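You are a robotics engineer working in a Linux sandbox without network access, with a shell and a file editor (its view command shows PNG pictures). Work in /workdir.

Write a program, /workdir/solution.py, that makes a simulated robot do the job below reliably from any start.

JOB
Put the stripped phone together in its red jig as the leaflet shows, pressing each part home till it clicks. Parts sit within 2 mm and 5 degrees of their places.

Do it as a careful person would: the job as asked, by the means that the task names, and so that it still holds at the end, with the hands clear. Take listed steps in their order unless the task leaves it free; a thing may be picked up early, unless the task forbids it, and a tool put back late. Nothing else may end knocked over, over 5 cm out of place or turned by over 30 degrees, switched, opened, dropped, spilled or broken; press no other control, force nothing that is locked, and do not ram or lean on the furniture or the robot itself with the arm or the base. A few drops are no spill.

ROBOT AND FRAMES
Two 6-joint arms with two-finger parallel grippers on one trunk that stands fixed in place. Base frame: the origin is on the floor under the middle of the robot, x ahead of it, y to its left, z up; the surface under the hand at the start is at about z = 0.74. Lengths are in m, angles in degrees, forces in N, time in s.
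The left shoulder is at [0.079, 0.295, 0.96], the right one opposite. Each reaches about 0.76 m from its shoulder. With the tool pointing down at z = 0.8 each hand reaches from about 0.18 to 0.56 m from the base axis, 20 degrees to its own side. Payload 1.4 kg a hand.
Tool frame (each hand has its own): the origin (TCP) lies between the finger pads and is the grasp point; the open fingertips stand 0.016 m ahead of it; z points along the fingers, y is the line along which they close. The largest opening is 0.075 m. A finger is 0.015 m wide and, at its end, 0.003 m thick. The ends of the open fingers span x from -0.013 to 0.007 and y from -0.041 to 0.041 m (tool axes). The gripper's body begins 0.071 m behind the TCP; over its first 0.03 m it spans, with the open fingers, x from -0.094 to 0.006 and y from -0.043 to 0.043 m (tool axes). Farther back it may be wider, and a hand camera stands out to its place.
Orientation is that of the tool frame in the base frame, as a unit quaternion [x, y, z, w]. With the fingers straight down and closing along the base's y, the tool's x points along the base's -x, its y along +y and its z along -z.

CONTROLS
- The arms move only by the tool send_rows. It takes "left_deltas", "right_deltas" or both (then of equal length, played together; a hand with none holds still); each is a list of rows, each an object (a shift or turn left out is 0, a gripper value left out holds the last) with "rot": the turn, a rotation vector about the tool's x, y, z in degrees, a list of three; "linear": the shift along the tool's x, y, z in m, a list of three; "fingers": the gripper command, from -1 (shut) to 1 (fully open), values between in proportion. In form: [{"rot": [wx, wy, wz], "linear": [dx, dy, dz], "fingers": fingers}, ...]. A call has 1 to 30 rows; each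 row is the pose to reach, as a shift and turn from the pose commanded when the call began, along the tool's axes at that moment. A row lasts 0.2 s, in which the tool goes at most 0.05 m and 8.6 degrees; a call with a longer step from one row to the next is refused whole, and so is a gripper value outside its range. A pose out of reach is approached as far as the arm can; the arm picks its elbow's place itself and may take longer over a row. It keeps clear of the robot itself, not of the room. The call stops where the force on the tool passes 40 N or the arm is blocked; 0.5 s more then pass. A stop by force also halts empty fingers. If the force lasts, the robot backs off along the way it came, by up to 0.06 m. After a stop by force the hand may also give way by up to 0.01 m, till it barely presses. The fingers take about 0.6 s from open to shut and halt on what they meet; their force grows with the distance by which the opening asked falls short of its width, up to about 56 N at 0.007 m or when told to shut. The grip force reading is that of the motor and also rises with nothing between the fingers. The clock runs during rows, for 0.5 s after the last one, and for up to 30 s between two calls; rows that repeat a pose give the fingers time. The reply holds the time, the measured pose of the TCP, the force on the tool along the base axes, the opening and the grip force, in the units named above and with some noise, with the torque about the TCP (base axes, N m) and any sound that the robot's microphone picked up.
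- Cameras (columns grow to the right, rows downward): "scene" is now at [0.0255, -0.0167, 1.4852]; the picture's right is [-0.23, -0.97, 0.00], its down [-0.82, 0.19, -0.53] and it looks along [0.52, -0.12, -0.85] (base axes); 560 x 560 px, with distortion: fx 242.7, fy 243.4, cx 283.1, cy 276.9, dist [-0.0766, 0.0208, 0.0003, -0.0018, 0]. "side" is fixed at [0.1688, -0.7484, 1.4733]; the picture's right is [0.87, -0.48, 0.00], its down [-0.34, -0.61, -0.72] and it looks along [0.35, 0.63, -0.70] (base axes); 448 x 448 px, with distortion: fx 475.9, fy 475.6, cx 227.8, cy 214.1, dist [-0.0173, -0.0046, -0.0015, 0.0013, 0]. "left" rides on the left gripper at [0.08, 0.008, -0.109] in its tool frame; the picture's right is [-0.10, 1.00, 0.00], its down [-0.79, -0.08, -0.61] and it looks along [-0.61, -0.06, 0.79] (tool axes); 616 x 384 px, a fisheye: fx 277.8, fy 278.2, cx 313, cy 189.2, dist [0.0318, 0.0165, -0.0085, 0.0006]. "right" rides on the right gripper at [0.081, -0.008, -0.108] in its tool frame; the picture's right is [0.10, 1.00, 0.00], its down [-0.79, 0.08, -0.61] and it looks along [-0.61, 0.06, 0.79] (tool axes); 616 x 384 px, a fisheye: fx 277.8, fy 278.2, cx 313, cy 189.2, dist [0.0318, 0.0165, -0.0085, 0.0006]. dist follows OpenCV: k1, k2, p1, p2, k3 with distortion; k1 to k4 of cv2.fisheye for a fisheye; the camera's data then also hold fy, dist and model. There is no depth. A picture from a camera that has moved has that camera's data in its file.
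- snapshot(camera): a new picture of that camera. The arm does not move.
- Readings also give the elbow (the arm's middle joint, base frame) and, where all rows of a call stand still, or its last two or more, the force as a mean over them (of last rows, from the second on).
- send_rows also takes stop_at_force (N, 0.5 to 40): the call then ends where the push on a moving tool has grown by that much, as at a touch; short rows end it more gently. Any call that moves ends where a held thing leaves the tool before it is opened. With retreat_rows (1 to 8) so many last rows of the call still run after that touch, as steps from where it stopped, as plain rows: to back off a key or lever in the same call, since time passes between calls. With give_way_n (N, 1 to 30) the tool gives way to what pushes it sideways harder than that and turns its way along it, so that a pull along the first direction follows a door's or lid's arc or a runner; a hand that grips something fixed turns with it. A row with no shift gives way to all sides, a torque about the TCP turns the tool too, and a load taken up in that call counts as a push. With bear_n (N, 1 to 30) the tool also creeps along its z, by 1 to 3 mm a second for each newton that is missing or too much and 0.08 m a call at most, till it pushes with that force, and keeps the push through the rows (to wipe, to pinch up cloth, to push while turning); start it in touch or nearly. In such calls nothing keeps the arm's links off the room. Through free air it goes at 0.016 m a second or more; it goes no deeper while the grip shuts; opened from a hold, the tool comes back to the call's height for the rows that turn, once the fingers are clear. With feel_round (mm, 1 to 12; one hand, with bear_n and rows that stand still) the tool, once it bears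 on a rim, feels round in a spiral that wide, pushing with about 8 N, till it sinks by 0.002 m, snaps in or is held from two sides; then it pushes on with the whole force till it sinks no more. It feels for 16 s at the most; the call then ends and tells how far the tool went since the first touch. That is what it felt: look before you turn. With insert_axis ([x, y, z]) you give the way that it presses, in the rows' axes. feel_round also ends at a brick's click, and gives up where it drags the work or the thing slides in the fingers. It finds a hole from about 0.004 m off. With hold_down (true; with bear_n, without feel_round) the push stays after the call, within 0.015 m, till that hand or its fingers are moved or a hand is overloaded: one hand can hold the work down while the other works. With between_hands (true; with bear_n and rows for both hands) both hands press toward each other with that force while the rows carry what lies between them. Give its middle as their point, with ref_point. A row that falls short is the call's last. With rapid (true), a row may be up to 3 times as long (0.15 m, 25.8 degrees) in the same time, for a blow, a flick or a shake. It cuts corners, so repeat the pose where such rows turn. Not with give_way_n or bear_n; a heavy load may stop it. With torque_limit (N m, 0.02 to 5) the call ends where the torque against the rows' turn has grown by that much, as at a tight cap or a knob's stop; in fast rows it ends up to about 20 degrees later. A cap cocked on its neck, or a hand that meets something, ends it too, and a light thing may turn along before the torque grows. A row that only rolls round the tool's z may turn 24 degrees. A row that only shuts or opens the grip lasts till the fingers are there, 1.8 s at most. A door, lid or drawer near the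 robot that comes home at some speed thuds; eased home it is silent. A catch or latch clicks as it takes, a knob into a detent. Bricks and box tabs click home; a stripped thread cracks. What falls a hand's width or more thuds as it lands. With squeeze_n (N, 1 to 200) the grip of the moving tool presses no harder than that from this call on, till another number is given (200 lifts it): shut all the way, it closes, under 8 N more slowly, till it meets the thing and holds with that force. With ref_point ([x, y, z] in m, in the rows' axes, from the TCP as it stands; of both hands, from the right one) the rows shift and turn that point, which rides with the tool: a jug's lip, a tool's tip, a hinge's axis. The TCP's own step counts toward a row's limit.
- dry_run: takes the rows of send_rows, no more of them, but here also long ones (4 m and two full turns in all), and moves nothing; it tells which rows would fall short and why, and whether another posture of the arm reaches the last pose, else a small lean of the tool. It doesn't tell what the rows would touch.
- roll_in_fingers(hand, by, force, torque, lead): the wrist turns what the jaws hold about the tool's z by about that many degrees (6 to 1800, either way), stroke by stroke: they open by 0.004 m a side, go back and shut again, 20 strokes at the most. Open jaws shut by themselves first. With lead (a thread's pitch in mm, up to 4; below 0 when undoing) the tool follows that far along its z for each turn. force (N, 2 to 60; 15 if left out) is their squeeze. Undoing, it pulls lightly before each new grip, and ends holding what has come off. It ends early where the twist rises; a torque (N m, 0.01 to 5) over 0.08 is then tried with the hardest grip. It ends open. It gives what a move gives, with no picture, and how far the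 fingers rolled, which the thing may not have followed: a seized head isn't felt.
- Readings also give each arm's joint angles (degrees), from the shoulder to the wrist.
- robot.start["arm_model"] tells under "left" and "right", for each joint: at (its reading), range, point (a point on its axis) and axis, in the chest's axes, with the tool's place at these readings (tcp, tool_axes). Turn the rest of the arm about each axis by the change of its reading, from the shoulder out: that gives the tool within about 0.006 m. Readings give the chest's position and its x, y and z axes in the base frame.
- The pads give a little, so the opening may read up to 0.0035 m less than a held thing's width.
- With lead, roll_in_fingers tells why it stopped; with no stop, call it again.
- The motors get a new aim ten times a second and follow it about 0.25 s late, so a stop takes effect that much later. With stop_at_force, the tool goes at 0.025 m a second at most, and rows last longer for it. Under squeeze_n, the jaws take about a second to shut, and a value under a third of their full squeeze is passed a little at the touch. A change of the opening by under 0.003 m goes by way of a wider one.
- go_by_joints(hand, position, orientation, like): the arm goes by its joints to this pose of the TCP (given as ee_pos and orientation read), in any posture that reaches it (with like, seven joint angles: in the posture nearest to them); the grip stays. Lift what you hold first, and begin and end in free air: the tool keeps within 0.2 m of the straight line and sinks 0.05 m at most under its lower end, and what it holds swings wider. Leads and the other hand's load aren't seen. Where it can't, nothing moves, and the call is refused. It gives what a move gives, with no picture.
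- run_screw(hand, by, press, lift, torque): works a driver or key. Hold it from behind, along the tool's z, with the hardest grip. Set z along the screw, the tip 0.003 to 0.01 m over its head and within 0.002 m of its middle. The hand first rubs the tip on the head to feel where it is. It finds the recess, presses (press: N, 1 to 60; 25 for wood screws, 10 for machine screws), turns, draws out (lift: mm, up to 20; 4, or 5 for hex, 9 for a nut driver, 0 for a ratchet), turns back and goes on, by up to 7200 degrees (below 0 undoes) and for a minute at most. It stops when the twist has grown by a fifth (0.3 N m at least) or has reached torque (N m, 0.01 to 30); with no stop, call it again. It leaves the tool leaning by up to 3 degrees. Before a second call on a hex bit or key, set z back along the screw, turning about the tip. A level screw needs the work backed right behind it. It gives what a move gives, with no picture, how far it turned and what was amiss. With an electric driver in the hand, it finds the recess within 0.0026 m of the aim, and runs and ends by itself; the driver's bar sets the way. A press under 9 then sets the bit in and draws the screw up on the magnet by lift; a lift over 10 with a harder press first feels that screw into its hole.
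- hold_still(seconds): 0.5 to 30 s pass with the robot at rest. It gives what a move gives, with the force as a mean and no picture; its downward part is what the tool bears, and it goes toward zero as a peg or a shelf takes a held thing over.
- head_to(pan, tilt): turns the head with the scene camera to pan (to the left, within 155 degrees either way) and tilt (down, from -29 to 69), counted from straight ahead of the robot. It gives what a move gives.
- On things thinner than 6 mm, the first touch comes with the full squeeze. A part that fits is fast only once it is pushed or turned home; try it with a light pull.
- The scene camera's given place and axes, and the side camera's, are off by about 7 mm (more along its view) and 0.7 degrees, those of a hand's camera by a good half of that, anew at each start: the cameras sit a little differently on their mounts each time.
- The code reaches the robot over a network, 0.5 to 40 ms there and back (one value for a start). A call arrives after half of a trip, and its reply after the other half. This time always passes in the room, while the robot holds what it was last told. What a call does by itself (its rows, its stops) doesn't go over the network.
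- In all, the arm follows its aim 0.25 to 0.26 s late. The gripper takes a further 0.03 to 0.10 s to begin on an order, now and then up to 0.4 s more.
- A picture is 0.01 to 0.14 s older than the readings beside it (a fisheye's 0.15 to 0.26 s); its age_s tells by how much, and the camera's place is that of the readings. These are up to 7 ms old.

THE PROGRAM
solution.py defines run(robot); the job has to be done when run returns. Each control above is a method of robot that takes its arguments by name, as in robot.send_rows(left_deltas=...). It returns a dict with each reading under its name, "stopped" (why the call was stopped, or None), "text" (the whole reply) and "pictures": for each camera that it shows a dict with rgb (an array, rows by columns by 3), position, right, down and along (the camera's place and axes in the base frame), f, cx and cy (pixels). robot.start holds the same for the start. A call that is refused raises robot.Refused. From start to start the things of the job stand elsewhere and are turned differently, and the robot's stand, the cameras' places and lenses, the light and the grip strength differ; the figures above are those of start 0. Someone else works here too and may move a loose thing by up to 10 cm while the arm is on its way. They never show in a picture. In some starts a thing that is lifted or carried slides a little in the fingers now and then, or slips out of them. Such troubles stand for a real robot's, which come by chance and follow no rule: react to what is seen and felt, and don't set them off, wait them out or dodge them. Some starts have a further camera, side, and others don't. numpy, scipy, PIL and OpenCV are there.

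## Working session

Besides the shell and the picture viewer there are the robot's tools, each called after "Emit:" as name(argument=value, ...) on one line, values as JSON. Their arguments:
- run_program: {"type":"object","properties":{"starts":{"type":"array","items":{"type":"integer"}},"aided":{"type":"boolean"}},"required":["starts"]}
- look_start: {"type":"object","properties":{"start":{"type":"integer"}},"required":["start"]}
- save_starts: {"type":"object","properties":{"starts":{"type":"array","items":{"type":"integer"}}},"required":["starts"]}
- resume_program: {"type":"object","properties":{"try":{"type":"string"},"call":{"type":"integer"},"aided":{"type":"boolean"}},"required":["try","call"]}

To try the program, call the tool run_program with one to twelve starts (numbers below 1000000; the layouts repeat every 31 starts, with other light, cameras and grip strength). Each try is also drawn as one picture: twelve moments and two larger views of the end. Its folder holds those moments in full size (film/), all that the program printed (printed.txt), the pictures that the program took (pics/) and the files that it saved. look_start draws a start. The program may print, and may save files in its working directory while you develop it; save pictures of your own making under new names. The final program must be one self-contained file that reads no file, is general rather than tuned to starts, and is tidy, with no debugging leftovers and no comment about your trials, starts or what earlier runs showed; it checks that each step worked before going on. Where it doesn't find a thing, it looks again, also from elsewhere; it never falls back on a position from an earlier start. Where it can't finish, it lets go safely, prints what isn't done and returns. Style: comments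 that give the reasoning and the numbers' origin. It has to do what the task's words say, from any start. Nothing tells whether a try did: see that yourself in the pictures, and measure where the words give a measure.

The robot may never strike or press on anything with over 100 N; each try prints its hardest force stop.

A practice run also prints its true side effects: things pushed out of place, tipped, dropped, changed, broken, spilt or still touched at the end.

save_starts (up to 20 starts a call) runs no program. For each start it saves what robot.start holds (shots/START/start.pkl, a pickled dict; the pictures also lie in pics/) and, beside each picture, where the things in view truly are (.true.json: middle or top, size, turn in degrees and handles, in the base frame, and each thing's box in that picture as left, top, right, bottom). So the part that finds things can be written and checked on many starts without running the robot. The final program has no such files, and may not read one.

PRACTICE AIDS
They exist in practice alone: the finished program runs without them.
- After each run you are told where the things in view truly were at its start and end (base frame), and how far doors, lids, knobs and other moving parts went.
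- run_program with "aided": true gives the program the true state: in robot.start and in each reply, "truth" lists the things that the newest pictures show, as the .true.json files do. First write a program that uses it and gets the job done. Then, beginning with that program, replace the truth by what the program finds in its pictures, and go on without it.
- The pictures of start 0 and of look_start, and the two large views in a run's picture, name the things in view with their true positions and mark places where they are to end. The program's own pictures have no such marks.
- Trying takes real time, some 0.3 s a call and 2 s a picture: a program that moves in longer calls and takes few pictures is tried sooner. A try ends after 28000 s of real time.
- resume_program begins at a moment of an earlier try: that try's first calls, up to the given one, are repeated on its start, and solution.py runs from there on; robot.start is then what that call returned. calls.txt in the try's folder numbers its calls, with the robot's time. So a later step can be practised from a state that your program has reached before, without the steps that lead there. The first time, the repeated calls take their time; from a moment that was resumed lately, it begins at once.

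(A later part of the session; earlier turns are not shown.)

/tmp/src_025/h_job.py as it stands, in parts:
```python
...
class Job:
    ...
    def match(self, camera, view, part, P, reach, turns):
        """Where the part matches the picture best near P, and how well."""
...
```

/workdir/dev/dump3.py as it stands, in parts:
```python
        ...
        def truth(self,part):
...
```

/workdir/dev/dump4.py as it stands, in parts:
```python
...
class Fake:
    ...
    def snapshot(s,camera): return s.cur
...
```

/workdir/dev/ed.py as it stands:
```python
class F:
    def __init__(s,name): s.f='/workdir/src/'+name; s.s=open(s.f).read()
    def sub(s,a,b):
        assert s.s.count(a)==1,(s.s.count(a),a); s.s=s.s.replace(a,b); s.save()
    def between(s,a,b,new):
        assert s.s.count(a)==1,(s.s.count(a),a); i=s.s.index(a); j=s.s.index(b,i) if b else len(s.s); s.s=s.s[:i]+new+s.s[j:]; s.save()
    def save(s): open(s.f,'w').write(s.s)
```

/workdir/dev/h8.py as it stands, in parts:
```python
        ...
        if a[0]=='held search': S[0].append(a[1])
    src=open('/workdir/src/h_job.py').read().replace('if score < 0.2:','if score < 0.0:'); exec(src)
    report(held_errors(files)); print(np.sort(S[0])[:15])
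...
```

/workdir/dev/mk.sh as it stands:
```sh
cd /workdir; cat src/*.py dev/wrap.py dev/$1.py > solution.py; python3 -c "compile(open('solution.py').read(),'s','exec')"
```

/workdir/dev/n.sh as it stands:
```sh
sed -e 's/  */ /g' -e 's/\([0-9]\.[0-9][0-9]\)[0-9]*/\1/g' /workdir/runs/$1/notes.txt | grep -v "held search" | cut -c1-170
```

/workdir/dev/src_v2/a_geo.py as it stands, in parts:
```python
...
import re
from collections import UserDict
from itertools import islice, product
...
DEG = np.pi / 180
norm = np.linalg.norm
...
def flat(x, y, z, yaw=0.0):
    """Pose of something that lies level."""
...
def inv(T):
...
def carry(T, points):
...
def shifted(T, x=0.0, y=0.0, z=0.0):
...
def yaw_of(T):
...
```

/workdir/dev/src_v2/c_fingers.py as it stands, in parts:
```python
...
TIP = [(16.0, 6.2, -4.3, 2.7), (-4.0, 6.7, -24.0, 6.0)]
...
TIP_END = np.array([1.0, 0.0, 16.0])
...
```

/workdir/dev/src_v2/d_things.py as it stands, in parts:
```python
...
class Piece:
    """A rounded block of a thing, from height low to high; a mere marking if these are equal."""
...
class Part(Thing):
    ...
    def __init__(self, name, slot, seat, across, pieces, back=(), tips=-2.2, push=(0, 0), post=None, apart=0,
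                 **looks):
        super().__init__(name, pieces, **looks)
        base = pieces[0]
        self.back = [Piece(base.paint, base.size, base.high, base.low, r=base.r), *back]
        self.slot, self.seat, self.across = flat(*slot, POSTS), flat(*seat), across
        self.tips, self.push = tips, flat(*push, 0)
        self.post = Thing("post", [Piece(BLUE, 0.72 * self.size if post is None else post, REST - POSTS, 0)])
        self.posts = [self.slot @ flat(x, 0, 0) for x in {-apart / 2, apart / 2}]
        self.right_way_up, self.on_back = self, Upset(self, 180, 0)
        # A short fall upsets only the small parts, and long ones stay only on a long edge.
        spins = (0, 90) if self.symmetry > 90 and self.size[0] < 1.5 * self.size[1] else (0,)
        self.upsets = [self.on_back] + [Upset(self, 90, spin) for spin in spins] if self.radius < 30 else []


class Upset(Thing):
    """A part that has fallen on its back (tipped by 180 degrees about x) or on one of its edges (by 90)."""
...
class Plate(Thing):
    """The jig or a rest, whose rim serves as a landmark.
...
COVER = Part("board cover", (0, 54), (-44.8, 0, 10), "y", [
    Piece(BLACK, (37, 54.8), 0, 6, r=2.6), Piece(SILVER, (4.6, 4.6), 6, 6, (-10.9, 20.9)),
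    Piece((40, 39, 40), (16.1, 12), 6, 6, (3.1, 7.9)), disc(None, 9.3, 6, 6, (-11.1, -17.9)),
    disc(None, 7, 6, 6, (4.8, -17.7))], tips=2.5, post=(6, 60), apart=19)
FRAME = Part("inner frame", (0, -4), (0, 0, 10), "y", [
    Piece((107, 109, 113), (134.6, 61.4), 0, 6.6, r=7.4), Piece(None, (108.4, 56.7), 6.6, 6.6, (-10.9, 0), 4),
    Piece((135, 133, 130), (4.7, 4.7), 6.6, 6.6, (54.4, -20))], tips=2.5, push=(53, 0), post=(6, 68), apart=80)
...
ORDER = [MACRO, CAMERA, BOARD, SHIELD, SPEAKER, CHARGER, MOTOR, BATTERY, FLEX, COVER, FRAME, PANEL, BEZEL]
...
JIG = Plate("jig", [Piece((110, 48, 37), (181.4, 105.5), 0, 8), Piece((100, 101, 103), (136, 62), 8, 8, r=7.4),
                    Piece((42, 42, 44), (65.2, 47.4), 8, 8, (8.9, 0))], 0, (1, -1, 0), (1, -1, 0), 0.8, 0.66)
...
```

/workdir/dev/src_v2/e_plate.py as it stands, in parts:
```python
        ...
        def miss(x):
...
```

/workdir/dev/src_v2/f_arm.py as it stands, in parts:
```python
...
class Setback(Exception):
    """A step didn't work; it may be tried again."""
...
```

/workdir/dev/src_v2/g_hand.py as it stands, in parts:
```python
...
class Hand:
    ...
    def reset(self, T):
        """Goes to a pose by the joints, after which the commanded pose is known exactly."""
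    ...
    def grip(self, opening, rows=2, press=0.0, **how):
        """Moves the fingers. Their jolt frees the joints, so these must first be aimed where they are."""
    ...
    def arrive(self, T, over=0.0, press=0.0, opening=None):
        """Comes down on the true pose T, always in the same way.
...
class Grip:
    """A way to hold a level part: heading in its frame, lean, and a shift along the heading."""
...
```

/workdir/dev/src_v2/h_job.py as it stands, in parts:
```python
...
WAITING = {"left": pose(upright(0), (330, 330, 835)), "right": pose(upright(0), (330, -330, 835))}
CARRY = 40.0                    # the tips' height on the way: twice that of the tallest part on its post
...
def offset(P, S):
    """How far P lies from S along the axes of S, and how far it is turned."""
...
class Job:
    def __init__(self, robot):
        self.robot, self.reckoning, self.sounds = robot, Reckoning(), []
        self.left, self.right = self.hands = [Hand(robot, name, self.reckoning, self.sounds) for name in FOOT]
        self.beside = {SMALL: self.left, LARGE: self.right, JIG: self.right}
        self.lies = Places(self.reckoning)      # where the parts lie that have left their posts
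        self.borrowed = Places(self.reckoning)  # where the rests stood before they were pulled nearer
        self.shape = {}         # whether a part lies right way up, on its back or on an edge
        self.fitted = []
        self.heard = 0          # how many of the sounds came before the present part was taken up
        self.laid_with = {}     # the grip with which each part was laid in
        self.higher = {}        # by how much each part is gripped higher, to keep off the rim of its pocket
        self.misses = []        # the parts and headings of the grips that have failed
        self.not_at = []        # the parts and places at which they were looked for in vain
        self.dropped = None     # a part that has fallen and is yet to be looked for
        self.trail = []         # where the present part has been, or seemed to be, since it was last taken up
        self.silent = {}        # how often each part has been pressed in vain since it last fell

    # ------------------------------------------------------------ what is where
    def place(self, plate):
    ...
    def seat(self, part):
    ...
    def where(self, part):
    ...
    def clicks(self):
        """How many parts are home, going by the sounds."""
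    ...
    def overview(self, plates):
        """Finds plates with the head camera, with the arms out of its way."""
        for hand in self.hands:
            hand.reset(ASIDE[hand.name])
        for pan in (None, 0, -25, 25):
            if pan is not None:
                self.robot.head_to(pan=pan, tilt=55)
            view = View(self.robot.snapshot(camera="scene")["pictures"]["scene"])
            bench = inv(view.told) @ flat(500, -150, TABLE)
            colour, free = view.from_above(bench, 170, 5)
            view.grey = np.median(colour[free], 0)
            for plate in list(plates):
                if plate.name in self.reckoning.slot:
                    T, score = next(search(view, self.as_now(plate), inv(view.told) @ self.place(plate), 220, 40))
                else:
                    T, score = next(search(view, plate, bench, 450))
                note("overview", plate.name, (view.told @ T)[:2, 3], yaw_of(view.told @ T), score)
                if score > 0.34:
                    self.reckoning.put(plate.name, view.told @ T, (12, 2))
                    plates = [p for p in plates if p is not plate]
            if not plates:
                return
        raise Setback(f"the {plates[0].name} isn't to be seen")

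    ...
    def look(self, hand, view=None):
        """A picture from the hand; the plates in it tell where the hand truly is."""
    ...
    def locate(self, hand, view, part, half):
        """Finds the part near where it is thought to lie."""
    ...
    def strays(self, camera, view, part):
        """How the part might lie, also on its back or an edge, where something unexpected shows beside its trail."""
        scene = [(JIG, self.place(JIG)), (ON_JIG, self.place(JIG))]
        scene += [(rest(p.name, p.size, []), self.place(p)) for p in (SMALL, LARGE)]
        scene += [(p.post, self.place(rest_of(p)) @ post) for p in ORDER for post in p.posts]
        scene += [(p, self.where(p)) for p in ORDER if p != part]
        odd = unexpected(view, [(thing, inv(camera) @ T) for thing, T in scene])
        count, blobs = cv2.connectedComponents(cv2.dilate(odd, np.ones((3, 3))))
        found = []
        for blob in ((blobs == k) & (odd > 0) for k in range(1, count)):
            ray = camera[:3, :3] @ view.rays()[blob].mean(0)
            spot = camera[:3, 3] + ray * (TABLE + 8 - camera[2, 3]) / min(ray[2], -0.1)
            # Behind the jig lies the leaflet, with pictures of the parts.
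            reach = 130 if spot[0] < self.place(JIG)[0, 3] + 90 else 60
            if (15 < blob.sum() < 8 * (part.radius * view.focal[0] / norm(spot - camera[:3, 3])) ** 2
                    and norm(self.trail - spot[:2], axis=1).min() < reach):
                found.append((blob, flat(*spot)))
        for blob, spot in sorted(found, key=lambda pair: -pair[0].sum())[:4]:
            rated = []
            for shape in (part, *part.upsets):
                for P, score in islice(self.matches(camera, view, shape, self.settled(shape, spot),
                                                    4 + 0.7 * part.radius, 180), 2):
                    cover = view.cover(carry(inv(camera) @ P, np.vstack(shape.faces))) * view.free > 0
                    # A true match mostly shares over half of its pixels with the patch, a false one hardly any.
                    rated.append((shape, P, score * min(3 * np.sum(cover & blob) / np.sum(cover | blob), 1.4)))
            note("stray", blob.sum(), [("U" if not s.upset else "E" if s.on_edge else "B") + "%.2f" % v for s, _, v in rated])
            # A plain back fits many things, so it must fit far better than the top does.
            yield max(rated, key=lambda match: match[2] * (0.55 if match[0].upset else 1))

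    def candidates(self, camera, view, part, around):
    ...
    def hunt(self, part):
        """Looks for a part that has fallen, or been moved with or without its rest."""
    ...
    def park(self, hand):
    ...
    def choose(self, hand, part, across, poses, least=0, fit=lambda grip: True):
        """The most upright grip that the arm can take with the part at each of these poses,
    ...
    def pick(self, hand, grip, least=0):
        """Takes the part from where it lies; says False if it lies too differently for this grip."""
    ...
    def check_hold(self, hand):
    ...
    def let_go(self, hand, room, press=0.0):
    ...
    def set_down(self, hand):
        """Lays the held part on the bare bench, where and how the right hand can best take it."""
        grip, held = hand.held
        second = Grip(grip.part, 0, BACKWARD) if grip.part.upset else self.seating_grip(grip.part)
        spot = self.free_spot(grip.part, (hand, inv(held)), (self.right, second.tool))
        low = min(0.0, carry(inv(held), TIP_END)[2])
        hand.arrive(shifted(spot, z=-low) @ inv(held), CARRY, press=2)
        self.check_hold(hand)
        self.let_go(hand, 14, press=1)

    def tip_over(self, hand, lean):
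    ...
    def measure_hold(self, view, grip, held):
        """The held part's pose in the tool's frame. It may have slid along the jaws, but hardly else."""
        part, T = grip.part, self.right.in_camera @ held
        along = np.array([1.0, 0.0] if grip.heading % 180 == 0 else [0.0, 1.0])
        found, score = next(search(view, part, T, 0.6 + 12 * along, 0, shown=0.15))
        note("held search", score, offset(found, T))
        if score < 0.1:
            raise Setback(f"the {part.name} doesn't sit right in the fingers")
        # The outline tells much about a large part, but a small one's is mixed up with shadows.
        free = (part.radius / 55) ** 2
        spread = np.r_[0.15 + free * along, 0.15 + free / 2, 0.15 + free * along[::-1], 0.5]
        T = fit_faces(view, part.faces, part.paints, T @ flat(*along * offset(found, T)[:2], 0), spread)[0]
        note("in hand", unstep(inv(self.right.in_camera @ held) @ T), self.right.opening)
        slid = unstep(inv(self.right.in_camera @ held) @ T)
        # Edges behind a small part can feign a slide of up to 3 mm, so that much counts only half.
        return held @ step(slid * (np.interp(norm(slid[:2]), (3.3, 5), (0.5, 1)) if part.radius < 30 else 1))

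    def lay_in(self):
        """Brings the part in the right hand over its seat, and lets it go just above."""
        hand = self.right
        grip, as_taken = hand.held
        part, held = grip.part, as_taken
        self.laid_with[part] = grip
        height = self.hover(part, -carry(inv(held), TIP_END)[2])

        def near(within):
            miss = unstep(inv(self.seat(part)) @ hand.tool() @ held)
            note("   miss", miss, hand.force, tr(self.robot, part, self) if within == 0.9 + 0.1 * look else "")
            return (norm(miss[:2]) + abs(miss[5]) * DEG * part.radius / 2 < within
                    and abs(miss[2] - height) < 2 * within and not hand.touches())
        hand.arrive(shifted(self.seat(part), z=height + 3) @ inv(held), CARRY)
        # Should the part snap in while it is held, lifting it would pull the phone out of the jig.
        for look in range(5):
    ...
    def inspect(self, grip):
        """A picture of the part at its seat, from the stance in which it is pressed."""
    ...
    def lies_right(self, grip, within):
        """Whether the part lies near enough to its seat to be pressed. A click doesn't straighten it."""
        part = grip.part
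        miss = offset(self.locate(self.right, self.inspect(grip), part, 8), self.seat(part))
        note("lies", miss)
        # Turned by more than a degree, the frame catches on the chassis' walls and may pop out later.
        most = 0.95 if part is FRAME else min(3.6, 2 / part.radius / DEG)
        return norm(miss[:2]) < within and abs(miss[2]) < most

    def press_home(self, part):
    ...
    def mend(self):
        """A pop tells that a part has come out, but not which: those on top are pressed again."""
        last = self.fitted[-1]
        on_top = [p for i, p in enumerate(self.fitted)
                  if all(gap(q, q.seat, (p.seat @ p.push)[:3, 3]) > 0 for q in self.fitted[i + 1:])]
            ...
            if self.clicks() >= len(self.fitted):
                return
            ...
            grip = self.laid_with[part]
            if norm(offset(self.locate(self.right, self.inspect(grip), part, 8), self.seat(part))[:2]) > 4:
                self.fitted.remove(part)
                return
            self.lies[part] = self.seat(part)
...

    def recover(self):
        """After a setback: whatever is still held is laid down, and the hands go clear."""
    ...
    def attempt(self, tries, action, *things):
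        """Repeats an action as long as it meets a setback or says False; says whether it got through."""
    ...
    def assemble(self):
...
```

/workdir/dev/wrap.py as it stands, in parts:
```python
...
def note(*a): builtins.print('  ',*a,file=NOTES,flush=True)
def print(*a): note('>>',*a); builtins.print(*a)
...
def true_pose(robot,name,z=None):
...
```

View /tmp/a.png

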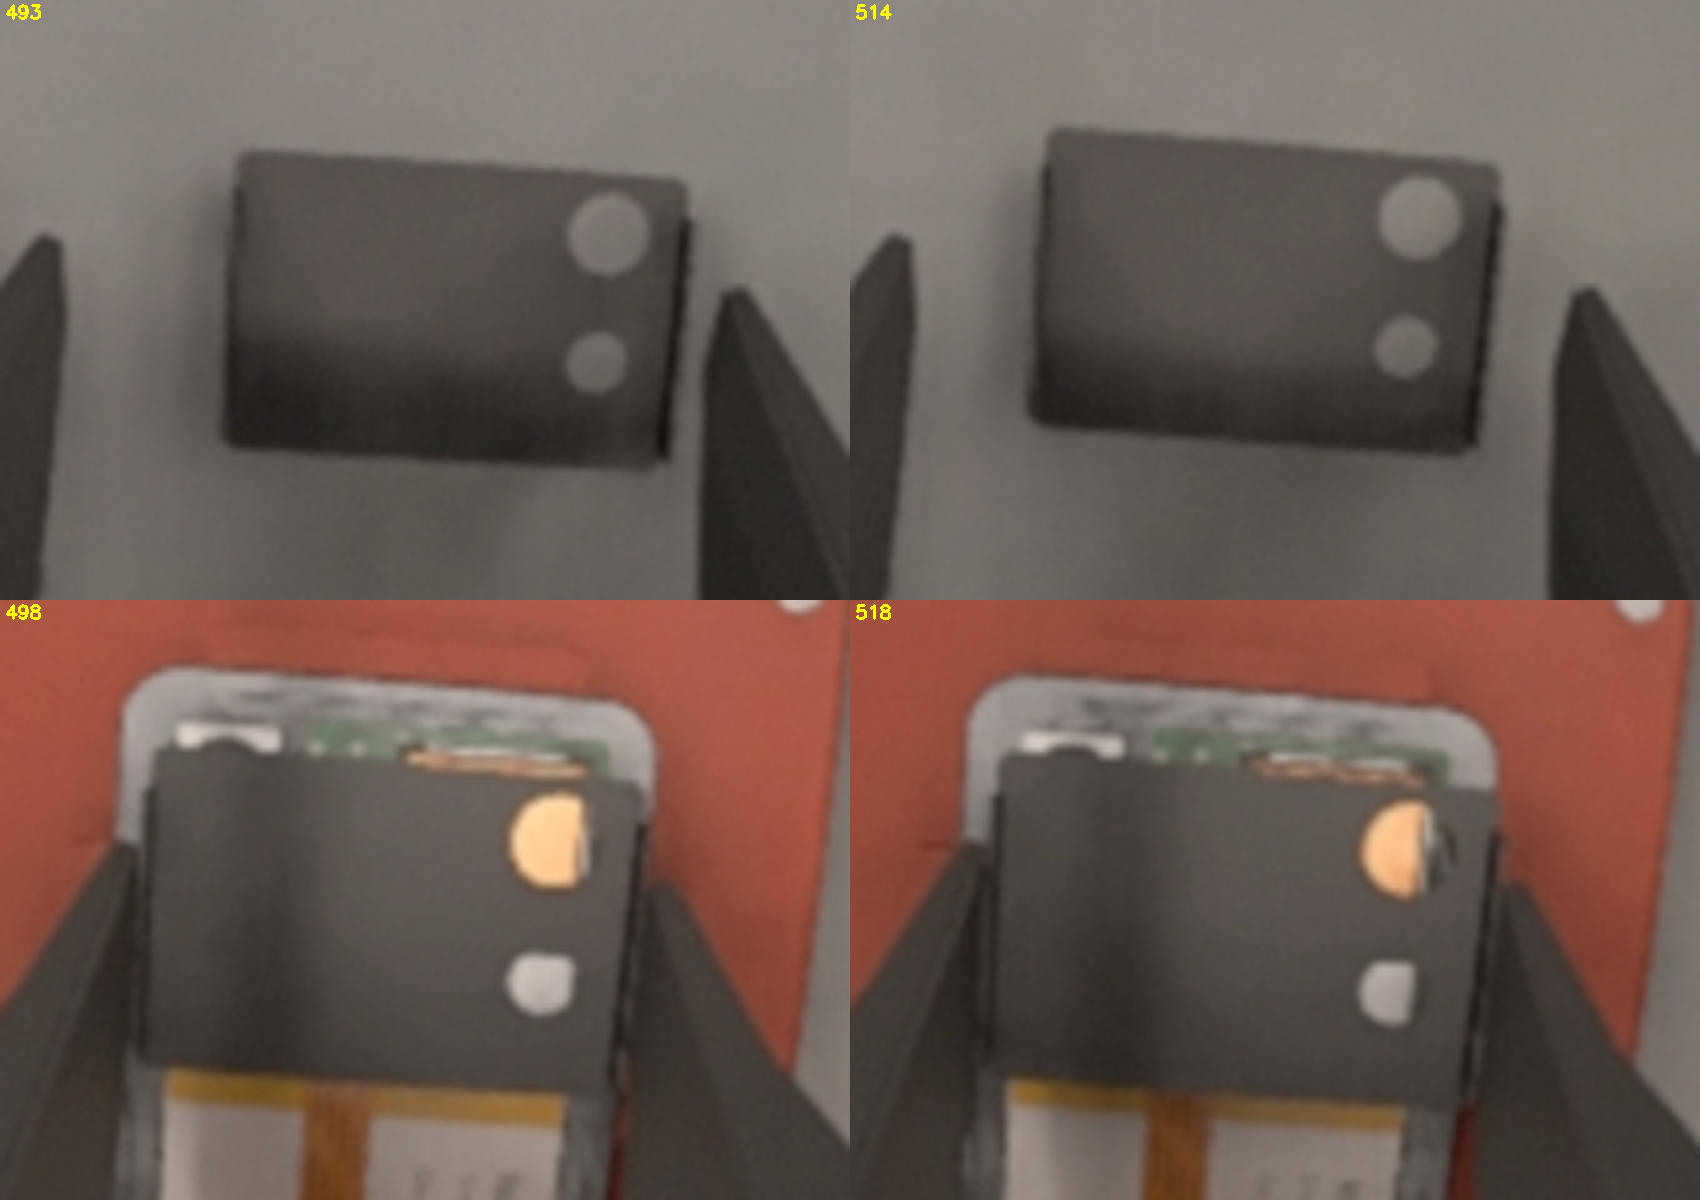

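```bash
cd /workdir; python3 - <<'E'
import glob
ps=sorted(int(f.split('/')[-1].split('_')[0]) for f in glob.glob('runs/039_start141/pics/*.png')); ps=[p for p in ps if p]
L=[l.split() for l in open('runs/039_start141/calls.txt')]
sn=[int(l[0]) for l in L if l[-1]=='snapshot']
k=sn[ps.index(461)]; print(len(ps),len(sn),k); print(*[' '.join(l) for l in L if l[0].isdigit() and k-2<=int(l[0])<=k+12],sep='\n')
exec(open('/workdir/dev/ed.py').read())
f=F('d_things.py')
f.sub('''        # A short fall upsets only the small parts, and long ones stay only on a long edge.
        spins = (0, 90) if self.symmetry > 90 and self.size[0] < 1.5 * self.size[1] else (0,)
        self.upsets = [self.on_back] + [Upset(self, 90, spin) for spin in spins] if self.radius < 30 else []
''','''        # A short fall upsets nothing larger than the cover; only small parts stay on an edge, and on no short one.
        spins = (0, 90) if self.symmetry > 90 and self.size[0] < 1.5 * self.size[1] else (0,)
        self.upsets = [self.on_back] if self.radius < 35 else []
        self.upsets += [Upset(self, 90, spin) for spin in spins if self.radius < 30]
''')
f=F('h_job.py')
f.sub('''            # A plain back fits many things, so it must fit far better than the top does.
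            yield max(rated, key=lambda match: match[2] * (0.55 if match[0].upset else 1))
''','''            # A plain back fits many things, above all a small one, so it must fit far better than the top does.
            trust = 0.55 if part.radius < 30 else 0.78
            yield max(rated, key=lambda match: match[2] * (trust if match[0].upset else 1))
''')
f.sub('''        self.silent = {}        # how often each part has been pressed in vain since it last fell
''','''        self.in_vain = {}       # how often each part has been offered to its seat in vain since it last fell
        self.lays = Counter()   # how often each part has been laid in
''')
s=open('src/h_job.py').read().replace('self.silent','self.in_vain'); open('src/h_job.py','w').write(s)
f=F('h_job.py')
f.sub('''        if score < 0.1:
            raise Setback(''','''        if score < 0.1:
            self.in_vain[part] = self.in_vain.get(part, -1) + 1
            raise Setback(''')
f.sub('''        self.laid_with[part] = grip
''','''        self.laid_with[part] = grip
        self.lays[part] += 1
''')
f.sub('''        # Turned by more than a degree, the frame catches on the chassis' walls and may pop out later.
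        most = 0.95 if part is FRAME else min(3.6, 2 / part.radius / DEG)
        return norm(miss[:2]) < within and abs(miss[2]) < most
''','''        most = min(3.6, 2 / part.radius / DEG)
        if part is FRAME and self.lays[part] < 5:
            # From farther off the frame catches on the chassis' ribs; it clicks all the same, but pops out later.
            within, most = 1.2 + 0.2 * self.lays[part], 0.8 + 0.1 * self.lays[part]
        return norm(miss[:2]) < within and abs(miss[2]) < most
''')
f.sub('''            if norm(offset(self.locate(self.right, self.inspect(grip), part, 8), self.seat(part))[:2]) > 4:
                self.fitted.remove(part)
''','''            askew = not self.lies_right(grip, 4)
            if askew and (part is FRAME or norm(offset(self.where(part), self.seat(part))[:2]) > 4):
                self.fitted.remove(part)
''')
F('a_geo.py').sub('from collections import UserDict','from collections import Counter, UserDict')
E
cat > dev/e16.py <<'E'
def cov(robot):
    t=robot.truth.get('black board cover'); return t and (t['centre'],t['yaw'],t['tilt'],t['foot_top_z'])
def main(robot):
    pics={c:robot.snapshot(camera=c)['pictures'][c] for c in ('left','right')}
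    note('at resume',cov(robot),robot.start['left_grip_width'],robot.start['left_ee_pos'])
    robot.start=dict(robot.start,pictures=pics)
    job=Job(robot); job.left.calibrated=job.right.calibrated=False
    job.park(job.left); robot.snapshot(camera='scene'); note('parked',cov(robot))
    for h in job.hands:
        h.reset(shifted(WAITING[h.name],z=40)); h.grip(75,4)
    robot.start=dict(robot.last,pictures={c:robot.snapshot(camera=c)['pictures'][c] for c in ('left','right')})
    job=Job(robot)
    for p in ORDER[:9]: job.fitted.append(p); job.lies.data[p]=p.seat; job.laid_with[p]=Grip(p,0,0); job.sounds.append('snap')
    job.lies.data[COVER]=flat(0,-200,0)
    job.attempt(3,job.survey)
    job.lies[COVER]=job.place(JIG)@inv(true_pose(robot,'bare chassis',740))@true_pose(robot,'black board cover',740)
    tip=Job.tip_over; n=[0]
    for k in range(3):
        job.hunt(COVER); note('FOUND',job.shape[COVER].upset,cov(robot))
        if not job.shape[COVER].upset and k: break
        job.shape[COVER]=COVER.on_back
        for _ in range(4):
            job.attempt(1,job.fit,COVER)
            if job.dropped: break
        job.recover(); note('AFTER TIP',job.shape[COVER].upset,cov(robot))
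    job.assemble(); note(job.sounds,job.clicks())
E
sh dev/mk.sh e16; grep -n "in_vain" src/h_job.py
```

```text
277 277 410
408 956.4 s send_rows
409 962.9 s send_rows
410 962.9 s snapshot
411 965.9 s send_rows
412 966.9 s send_rows
413 970.0 s send_rows
414 976.7 s send_rows
415 979.0 s send_rows
416 979.9 s send_rows
417 985.5 s send_rows
418 991.1 s send_rows
419 991.1 s snapshot
420 996.5 s send_rows
421 996.5 s snapshot
422 1016.3 s send_rows
73:        self.in_vain = {}       # how often each part has been offered to its seat in vain since it last fell
501:            self.in_vain[part] = self.in_vain.get(part, -1) + 1
749:            if part in self.in_vain and first:
750:                self.in_vain[part] += 1
789:            self.shape[part], self.in_vain[part] = part, 0
798:                if self.in_vain.get(part, 0) >= (2 if part.upsets else 4) and not shape.upset:
810:        self.in_vain.pop(part, None)
```

Emit:
resume_program(try="039_start141", call=416, aided=true)

```text
start 141: the program crashed; ended at 1107 s after 39 calls; force stops 0; side effects: none; picture: runs/040_start141/film.png
truly, at the start (base frame, m): main camera middle [0.459, 0.048, 0.755], turned -69.0 degrees; green main board middle [0.488, 0.125, 0.755], turned -69.0 degrees; copper shield middle [0.591, 0.032, 0.754], turned -69.0 degrees; vibration motor middle [0.437, 0.106, 0.755], turned -69.0 degrees; blue charging board middle [0.532, 0.009, 0.754], turned -69.0 degrees; black loudspeaker middle [0.547, 0.148, 0.755], turned -69.0 degrees; white phone battery middle [0.492, -0.294, 0.755], turned -112.0 degrees; orange flex strip middle [0.452, -0.392, 0.754], turned -112.0 degrees; black board cover middle [0.568, 0.089, 0.756], turned -69.0 degrees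; silver inner frame middle [0.554, -0.375, 0.756], turned -112.0 degrees; grey back panel middle [0.643, -0.412, 0.754], turned -112.0 degrees; twin lens bezel middle [0.51, 0.067, 0.754], turned -69.0 degrees; small parts rest middle [0.517, 0.07, 0.746], turned -69.0 degrees; bare chassis middle [0.578, -0.14, 0.75], turned -90.0 degrees; large parts rest middle [0.557, -0.377, 0.746], turned -112.0 degrees
truly, at the end (base frame, m): main camera middle [0.56, -0.084, 0.753], turned -90.0 degrees; macro camera middle [0.56, -0.1, 0.753], turned -87.0 degrees; green main board middle [0.586, -0.095, 0.752], turned -90.0 degrees; copper shield middle [0.59, -0.089, 0.754], turned -90.0 degrees; vibration motor middle [0.557, -0.194, 0.752], turned -164.0 degrees; blue charging board middle [0.574, -0.194, 0.752], turned -90.0 degrees; black loudspeaker middle [0.596, -0.192, 0.753], turned -89.0 degrees; white phone battery middle [0.578, -0.149, 0.753], turned -90.0 degrees; orange flex strip middle [0.575, -0.149, 0.754], turned -90.0 degrees; black board cover middle [0.32, -0.114, 0.743], turned 2.0 degrees; silver inner frame middle [0.554, -0.375, 0.756], turned -112.0 degrees; grey back panel middle [0.643, -0.412, 0.754], turned -112.0 degrees; twin lens bezel middle [0.449, 0.098, 0.754], turned -79.0 degrees; orange plug middle [0.479, 0.523, 0.745], turned -90.0 degrees; large parts rest middle [0.557, -0.377, 0.746], turned -112.0 degrees
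Setback: the small rest isn't to be seen.
Setback: the jig isn't to be seen.
Setback: the jig isn't to be seen.
Traceback (most recent call last):
  File "solution.py", line 1957, in run
    try: main(p)
         ~~~~^^^
  File "solution.py", line 1986, in main
    job.lies[COVER]=job.place(JIG)@inv(true_pose(robot,'bare chassis',740))@true_pose(robot,'black board cover',740)
                    ~~~~~~~~~^^^^^
  File "solution.py", line 1147, in place
    return self.reckoning.place(plate.name)
           ~~~~~~~~~~~~~~~~~~~~^^^^^^^^^^^^
  File "solution.py", line 788, in place
    px, py, yaw = (self.x if x is None else x)[self.slot[name]]
                                               ~~~~~~~~~^^^^^^
KeyError: 'jig'
```

```bash
cd /workdir; cat runs/040_start141/notes.txt | cut -c1-200; ls runs/040_start141/pics | grep png | tr '\n' ' '; for r in runs/037_*; do grep -c . $r/notes.txt >/dev/null; done; cat dev/L.py
```

```text
   at resume ([0.32, -0.092, 0.766], 3.0, 115, [0.74, 0.792]) 0.0684 [0.3181, -0.071, 0.7601]
   parked ([0.32, -0.114, 0.743], 2.0, 180, [0.74, 0.746])
   overview jig [ 569. -144.] 90.0 0.34874630735864526
   overview small rest [450.59  97.03] -79.28571428571429 0.33851297992987384
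   overview large rest [ 549.67 -385.93] -113.57142857142857 0.4401563167379734
   overview small rest [450.59  93.74] -79.28571428571429 0.327809983690612
   overview small rest [453.89 100.33] -79.28571428571429 0.33485239890382673
   overview small rest [453.89  90.45] -79.28571428571428 0.33266904703712663
   >> Setback: the small rest isn't to be seen.
   overview jig [ 575. -153.] 90.0 0.3356052525827942
   overview small rest [453.89  90.45] -79.2857142857143 0.3348512834264332
   overview large rest [ 553.81 -394.21] -113.57142857142856 0.4396117006107924
   overview jig [ 572. -147.] 89.99999999999997 0.3341029140578791
   overview small rest [453.89  93.74] -79.2857142857143 0.3251372397813055
   overview jig [ 572. -141.] 90.00000000000001 0.3317952028242442
   overview small rest [453.89 100.33] -79.28571428571428 0.3344055019672814
   overview jig [ 575. -153.] 89.99999999999999 0.3334450694101456
   overview small rest [453.89  90.45] -79.28571428571429 0.3405622494353278
   >> Setback: the jig isn't to be seen.
   overview jig [ 575. -153.] 89.99999999999999 0.33719192300698725
   overview small rest [453.89  90.45] -79.2857142857143 0.34017034970099175
   overview large rest [ 553.81 -394.21] -113.57142857142858 0.4387250716951687
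   overview jig [ 572. -147.] 90.00000000000004 0.33290806666854544
   overview jig [ 572. -141.] 89.99999999999999 0.33170287770524054
   overview jig [ 575. -153.] 89.99999999999999 0.3310915481045876
   >> Setback: the jig isn't to be seen.
   real time 224 {'snapshot': (17, 25), 'send_rows': (5, 11), 'go_by_joints': (8, 20), 'head_to': (9, 66)} clock 1106.6
469_left.png 470_right.png 473_scene.png 480_left.png 481_right.png 484_scene.png 486_scene.png 488_scene.png 490_scene.png 493_scene.png 495_scene.png 497_scene.png 499_scene.png 502_scene.png 504_scene.png 506_scene.png 508_scene.png import glob,pickle,sys,time
from PIL import Image
exec(''.join(open(f).read() for f in sorted(glob.glob('/workdir/src/*.py'))))
np.set_printoptions(precision=2,suppress=True,linewidth=200)
def pics(L,h=None,tag=None):
    out=[]
    for i,(t,r,*c) in enumerate(L):
        if 'taken' in r and (tag is None or t==tag):
            for k,p in r['pictures'].items():
                if h in (None,k): out.append((i,k,p,r))
    return out
def load(run): return pickle.load(open(f'/workdir/runs/{run}/log.pkl','rb'))
def draw(view,faces,T,box,sc=4,gamma=0.7,im=None,col=(0,255,0)):
    x0,y0,x1,y1=box
    if im is None:
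        im=(255*(view.rgb[y0:y1,x0:x1].clip(0,255)/255.)**gamma).astype(np.uint8)
        im=cv2.resize(im,None,fx=sc,fy=sc,interpolation=cv2.INTER_CUBIC)
    for f in faces:
        uv=(view.project(along_edges(silhouette(carry(T,f)),8))-(x0,y0)+.5)*sc-.5
        cv2.polylines(im,[np.round(uv*16).astype(np.int32)],True,col,1,cv2.LINE_AA,4)
    return im
def sheet(ims,cols,out='/tmp/a.png'):
    h=max(i.shape[0] for i in ims);w=max(i.shape[1] for i in ims)
    W=np.zeros((h*((len(ims)+cols-1)//cols),w*cols,3),np.uint8)
    for k,i in enumerate(ims): W[k//cols*h:k//cols*h+i.shape[0],k%cols*w:k%cols*w+i.shape[1]]=i
    Image.fromarray(W).save(out)

def reading(r,h): return pose(Rotation.from_quat(r[h+'_orientation']).as_matrix(),1e3*np.array(r[h+'_ee_pos']))
def aims(L,h):
    """per log entry: list of commanded joint rows of that call (or None if unknown)"""
    A=None; out=[]
    for t,r,c in L:
        rows=[]
        if c and c[0]=='go_by_joints' and c[1]['hand']==h: A=pose(Rotation.from_quat(c[1]['orientation']).as_matrix(),1e3*np.array(c[1]['position'])); rows=[A]
        elif c and c[0]=='send_rows' and h+'_deltas' in c[1] and A is not None:
            rows=[A@step(np.r_[1e3*np.array(x['linear']),x['rot']]) for x in c[1][h+'_deltas']]; A=rows[-1]
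            if 'bear_n' in c[1] or r['stopped']: A=None
        out.append((None if A is None else inverse(h,A),[inverse(h,a) for a in rows]))
    return out
def jac(h,q):
    T=forward(h,q)
    def f(x):
        U=forward(h,x); return np.r_[(U[:3,3]-T[:3,3])/1e3,Rotation.from_matrix(U[:3,:3]@T[:3,:3].T).as_rotvec()]
    return slopes(f,q)/DEG
```

```bash
cd /workdir; for r in 026_start33 026_start38 026_start56 037_start88; do echo == $r; sh dev/n.sh $r | grep -v "hunt\|stray" | grep -B12 -m1 "isn't there" | cut -c1-120; done; for s in 124 133 136 138 141 149; do echo $s: $(ls runs/039_start$s/pics | grep "scene.png"); done; python3 - <<'E'
import cv2,numpy as np
a=cv2.imread('/workdir/runs/040_start141/pics/469_left.png'); cv2.imwrite('/tmp/a.png',cv2.resize((255*(a/255.)**.7).astype(np.uint8)[60:300,150:470],None,fx=3.5,fy=3.5,interpolation=cv2.INTER_CUBIC))
E
```

```text
== 026_start33
 locate main board 0.51 [-0. -0. -0.]
 fit [ 0.04 0.09 -0.61] 13.0 tilt [0. 0.2] TRUTH abs [502. 131.] yaw -57.0 tilt 0 z [13. 16.]
 pick miss [ 0.42 -0.35 -0.16 -0.01 -0.01 0.1 ] [ 0. -0.4 0.3]
 pick miss [ 0.73 -0.64 0.15 -0.01 -0.01 0.21] [ 0.4 -0.1 0.5]
 closed 35.3 15.7 [ 0.82 -0.95 -0.06 0.02 -0.12 0.21]
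 spot [370. -50.] -90.0 78.47 Grip(90, 4, 0)
 stage main board [370.14 -50.39 740. ] -89.97 Grip(90, 4, 0)
 look 92 right [] innov [0. 0. 0.]
 locate main board 0.04 [ 1.85 0.62 -22.5 ]
 look 94 right ['small rest', 'jig'] innov [1.13 0.25 1.66]
 look 96 right ['jig', 'small rest'] innov [ 2.11 -2.31 -0.64]
 look 99 right [] innov [0. 0. 0.]
 >> Setback: the main board isn't there.
== 026_start38
 pick miss [ 0.69 0.67 0.73 -0.32 -0.19 -0.02] [-0.7 0.1 0.3]
 pick miss [ 1.96 0.9 0.32 -0.32 -0.19 0.08] [-2.4 0.2 -0.6]
 pick miss [ 0.23 0.97 1.15 0.16 0.12 -0.03] [-3.1 1.1 0.2]
 pick miss [ 0.67 -0.51 -1.12 -0.01 0.15 0.23] [ 0.7 -0.3 0. ]
 pick miss [-0.29 0.08 0.35 -0.14 -0.07 0.14] [ 1.1 -1.2 0.1]
 pick miss [ 0.25 0.41 -0.06 -0.23 -0.13 0.23] [-1.1 -0.3 0.2]
 closed 19.09 16.7 [ 0.56 0.07 -0.15 -0.13 -0.07 0.23]
 spot [370. -75.] -135.0 77.77 Grip(90, 12, 0)
 stage copper shield [370.85 -74.74 740. ] -135.10 Grip(90, 12, 0)
 look 136 right [] innov [0. 0. 0.]
 locate copper shield 0.02 [ 1. 23. 2.81]
 look 139 right ['jig', 'small rest'] innov [ 1.31 0.34 -0.56]
 >> Setback: the copper shield isn't there.
== 026_start56
 relay left 1 Grip(90, 0, 0)
 look 216 left ['small rest'] innov [-1.05 0.56 -0.98]
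 locate vibration motor 0.65 [ 0.5 0.5 -0. ]
 fit [0.39 0.21 0.25] 13.0 tilt [0. 0.03] TRUTH abs [373. 135.] yaw -51.0 tilt 0 z [13. 16.]
 pick miss [-0.41 0.12 0.89 -0.21 -0.07 -0.27] [-0.5 -0.6 0.9]
 pick miss [ 0.07 -0.14 0.7 -0.21 -0.07 -0.16] [ 0.6 -0.4 -0.3]
 closed 8.9 20.0 [ 0.08 0. 0.7 -0.21 -0.07 -0.16]
 spot [370. -50.] -90.0 78.23 Grip(90, 12, 0)
 stage vibration motor [370.74 -50.42 740. ] -90.10 Grip(90, 12, 0)
 look 224 right ['small rest'] innov [1.54 0.33 1.03]
 locate vibration motor 0.02 [ 0.5 -4. -0. ]
 look 226 right ['small rest', 'jig'] innov [-1.34 -0.81 -1.68]
 >> Setback: the vibration motor isn't there.
== 037_start88
 relay left Grip(90, 0, 0)
 look 59 left ['small rest'] innov [ 0.63 -0.14 1.6 ]
 locate main camera 0.6 [-0. -0. -0.]
 fit [-0.19 0.24 -0.68] 13.0 tilt [0. 0.06] TRUTH abs [439. 133.] yaw -82.0 tilt 0 z [13. 18.]
 pick miss [ 0.89 -0.77 -0.53 -0.02 -0.17 -0.12] [ 0.4 -0.5 0.6]
 pick miss [ 0.94 -1.17 -0.83 -0.03 -0.05 -0. ] [-0.5 -1.3 -0.4]
 closed 10.9 26.3 [ 0.78 -1.49 -0.63 -0.03 -0.06 -0. ]
 spot [370. -50.] -180.0 80.10
 stage main camera [369.51 -50.03 740. ] 179.87 Grip(180, 16, 0)
 look 68 right ['small rest'] innov [-0.36 0.46 -0.22]
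 locate main camera 0.03 [-12.5 17.5 0. ]
 look 70 right ['small rest', 'jig'] innov [-0.39 0.33 0.23]
 >> Setback: the main camera isn't there.
124: 000_scene.png 003_scene.png
133: 000_scene.png 003_scene.png
136: 000_scene.png 003_scene.png
138: 000_scene.png 003_scene.png 310_scene.png
141: 000_scene.png 003_scene.png
149: 000_scene.png 003_scene.png
```

View /tmp/a.png

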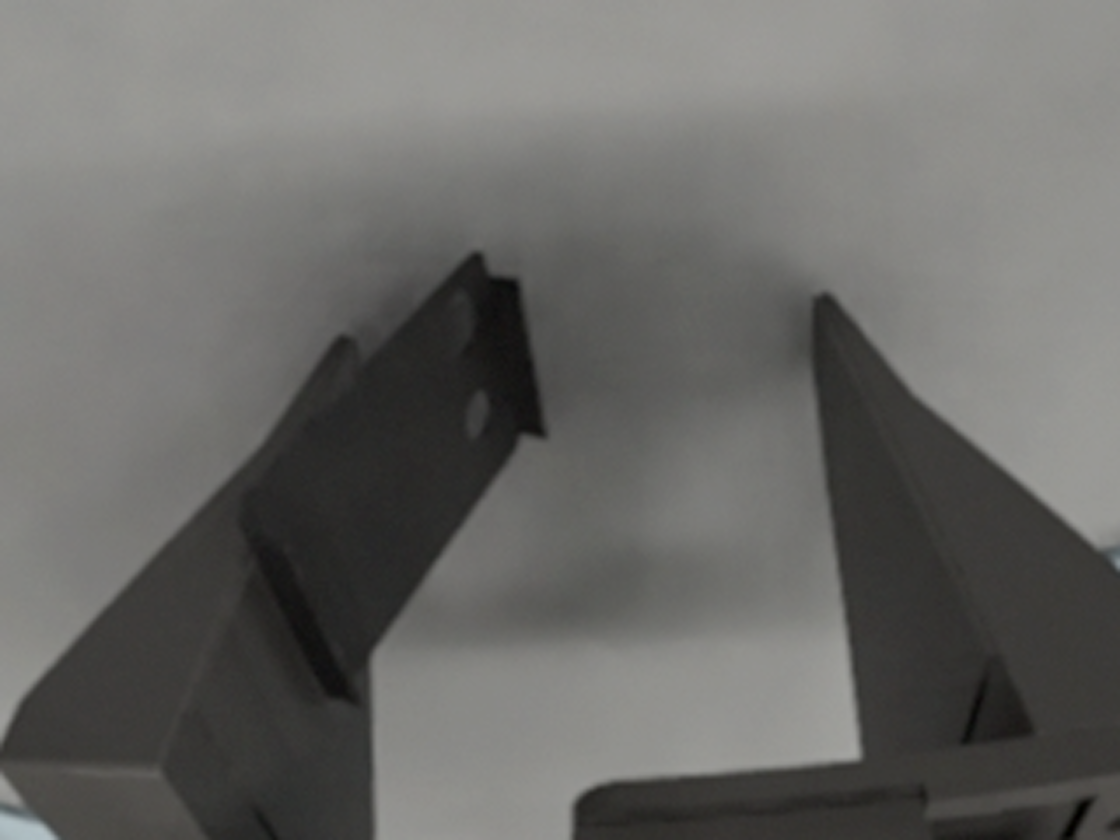

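```bash
cd /workdir; python3 - <<'E'
exec(open('/workdir/dev/ed.py').read())
f=F('h_job.py')
f.sub('''        low = min(0.0, carry(inv(held), TIP_END)[2])
        hand.arrive(shifted(spot, z=-low) @ inv(held), CARRY, press=2)
        self.check_hold(hand)
        self.let_go(hand, 14, press=1)
''','''        tips = carry(inv(held), TIP_END)[2]
        hand.arrive(shifted(spot, z=max(-tips, 0)) @ inv(held), CARRY, press=2)
        self.check_hold(hand)
        # If the part bears the push, and not the tips, a finger would slide down its edge and flip it.
        self.let_go(hand, 14, press=1.0 if tips < 0.5 or grip.part.tips < 0 else 0.0)
''')
f.sub('''        for pan in (None, 0, -25, 25):
''','''        # A rest matches less well the emptier it is.
        for pan, enough in ((None, 0.34), (0, 0.32), (-25, 0.3), (25, 0.28)):
''')
f.sub('if score > 0.34:','if score > enough:')
E
cat > dev/e16.py <<'E'
def cov(robot):
    t=robot.truth.get('black board cover'); return t and (t['centre'],t['yaw'],t['tilt'],t['foot_top_z'])
def main(robot):
    pics={c:robot.snapshot(camera=c)['pictures'][c] for c in ('left','right')}
    robot.start=dict(robot.start,pictures=pics)
    job=Job(robot); job.park(job.left)
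    for h in job.hands:
        h.reset(shifted(WAITING[h.name],z=40)); h.grip(75,4)
    robot.start=dict(robot.last,pictures={c:robot.snapshot(camera=c)['pictures'][c] for c in ('left','right')})
    job=Job(robot)
    for p in ORDER[:9]: job.fitted.append(p); job.lies.data[p]=p.seat; job.laid_with[p]=Grip(p,0,0); job.sounds.append('snap')
    job.lies.data[COVER]=flat(-26,-258,0,92)
    J2=Plate("jig",JIG.pieces[:2]+[Piece((136,130,128),(65,47),8,8,(8.9,0)),Piece((70,80,50),(35,33),8,8,(-44.8,7.9))],0,(1,-1,0),(1,-1,0),0.8,0.66)
    an=Job.as_now; Job.as_now=lambda s,p: J2 if p is JIG else an(s,p)
    job.attempt(1,job.survey); note('JIG',yaw_of(job.place(JIG))); assert yaw_of(job.place(JIG))<0
    job.hunt(COVER); note('FOUND',job.shape[COVER].upset,cov(robot))
    for k in range(8):
        if not job.shape[COVER].upset: break
        job.attempt(1,job.fit,COVER); job.attempt(1,lambda:True); note('NOW',job.shape[COVER].upset,cov(robot))
    for k in range(6):
        def relay():
            hand=job.hands[k>3]; P=job.where(COVER); g=job.choose(hand,COVER,'y',[P]) 
            if g is None: hand=job.right; g=job.choose(hand,COVER,'y',[P])
            op=Job.on_post; Job.on_post=lambda s,p: p is COVER or op(s,p)
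            try: ok=job.pick(hand,g)
            finally: Job.on_post=op
            if ok: job.set_down(hand); hand.look(); note('SET',hand.name,cov(robot),job.where(COVER)[:2,3],hand.tip())
        job.attempt(1,relay)
    job.assemble(); note(job.sounds,job.clicks())
E
sh dev/mk.sh e16
```

```text
(no output)
```

Emit:
resume_program(try="039_start141", call=416, aided=true)

```text
start 141: the program ran to its end; ended at 1958 s after 414 calls; force stops 0; side effects: none; picture: runs/041_start141/film.png
truly, at the start (base frame, m): main camera middle [0.459, 0.048, 0.755], turned -69.0 degrees; green main board middle [0.488, 0.125, 0.755], turned -69.0 degrees; copper shield middle [0.591, 0.032, 0.754], turned -69.0 degrees; vibration motor middle [0.437, 0.106, 0.755], turned -69.0 degrees; blue charging board middle [0.532, 0.009, 0.754], turned -69.0 degrees; black loudspeaker middle [0.547, 0.148, 0.755], turned -69.0 degrees; white phone battery middle [0.492, -0.294, 0.755], turned -112.0 degrees; orange flex strip middle [0.452, -0.392, 0.754], turned -112.0 degrees; black board cover middle [0.568, 0.089, 0.756], turned -69.0 degrees; silver inner frame middle [0.554, -0.375, 0.756], turned -112.0 degrees; grey back panel middle [0.643, -0.412, 0.754], turned -112.0 degrees; twin lens bezel middle [0.51, 0.067, 0.754], turned -69.0 degrees; small parts rest middle [0.517, 0.07, 0.746], turned -69.0 degrees; bare chassis middle [0.578, -0.14, 0.75], turned -90.0 degrees; large parts rest middle [0.557, -0.377, 0.746], turned -112.0 degrees
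truly, at the end (base frame, m): main camera middle [0.56, -0.084, 0.753], turned -90.0 degrees; green main board middle [0.586, -0.095, 0.752], turned -90.0 degrees; copper shield middle [0.59, -0.089, 0.754], turned -90.0 degrees; blue charging board middle [0.574, -0.194, 0.752], turned -90.0 degrees; black loudspeaker middle [0.596, -0.193, 0.753], turned -90.0 degrees; white phone battery middle [0.578, -0.149, 0.753], turned -91.0 degrees; orange flex strip middle [0.575, -0.149, 0.754], turned -90.0 degrees; black board cover middle [0.578, -0.095, 0.754], turned -91.0 degrees; silver inner frame middle [0.578, -0.14, 0.754], turned -91.0 degrees; grey back panel middle [0.578, -0.14, 0.758], turned -90.0 degrees; twin lens bezel middle [0.56, -0.092, 0.76], turned -90.0 degrees; bare chassis middle [0.578, -0.14, 0.75], turned -90.0 degrees; small parts rest middle [0.457, 0.1, 0.746], turned -79.0 degrees; orange plug middle [0.479, 0.523, 0.745], turned -90.0 degrees; large parts rest middle [0.508, -0.384, 0.746], turned -129.0 degrees; phone leaflet middle [0.924, -0.101, 0.873], turned -87.0 degrees
Setback: the right arm stopped: stopped in row 7 (right hand): the held thing left the tool; the commanded pose is now the measured one.
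Setback: the inner frame isn't there.
```

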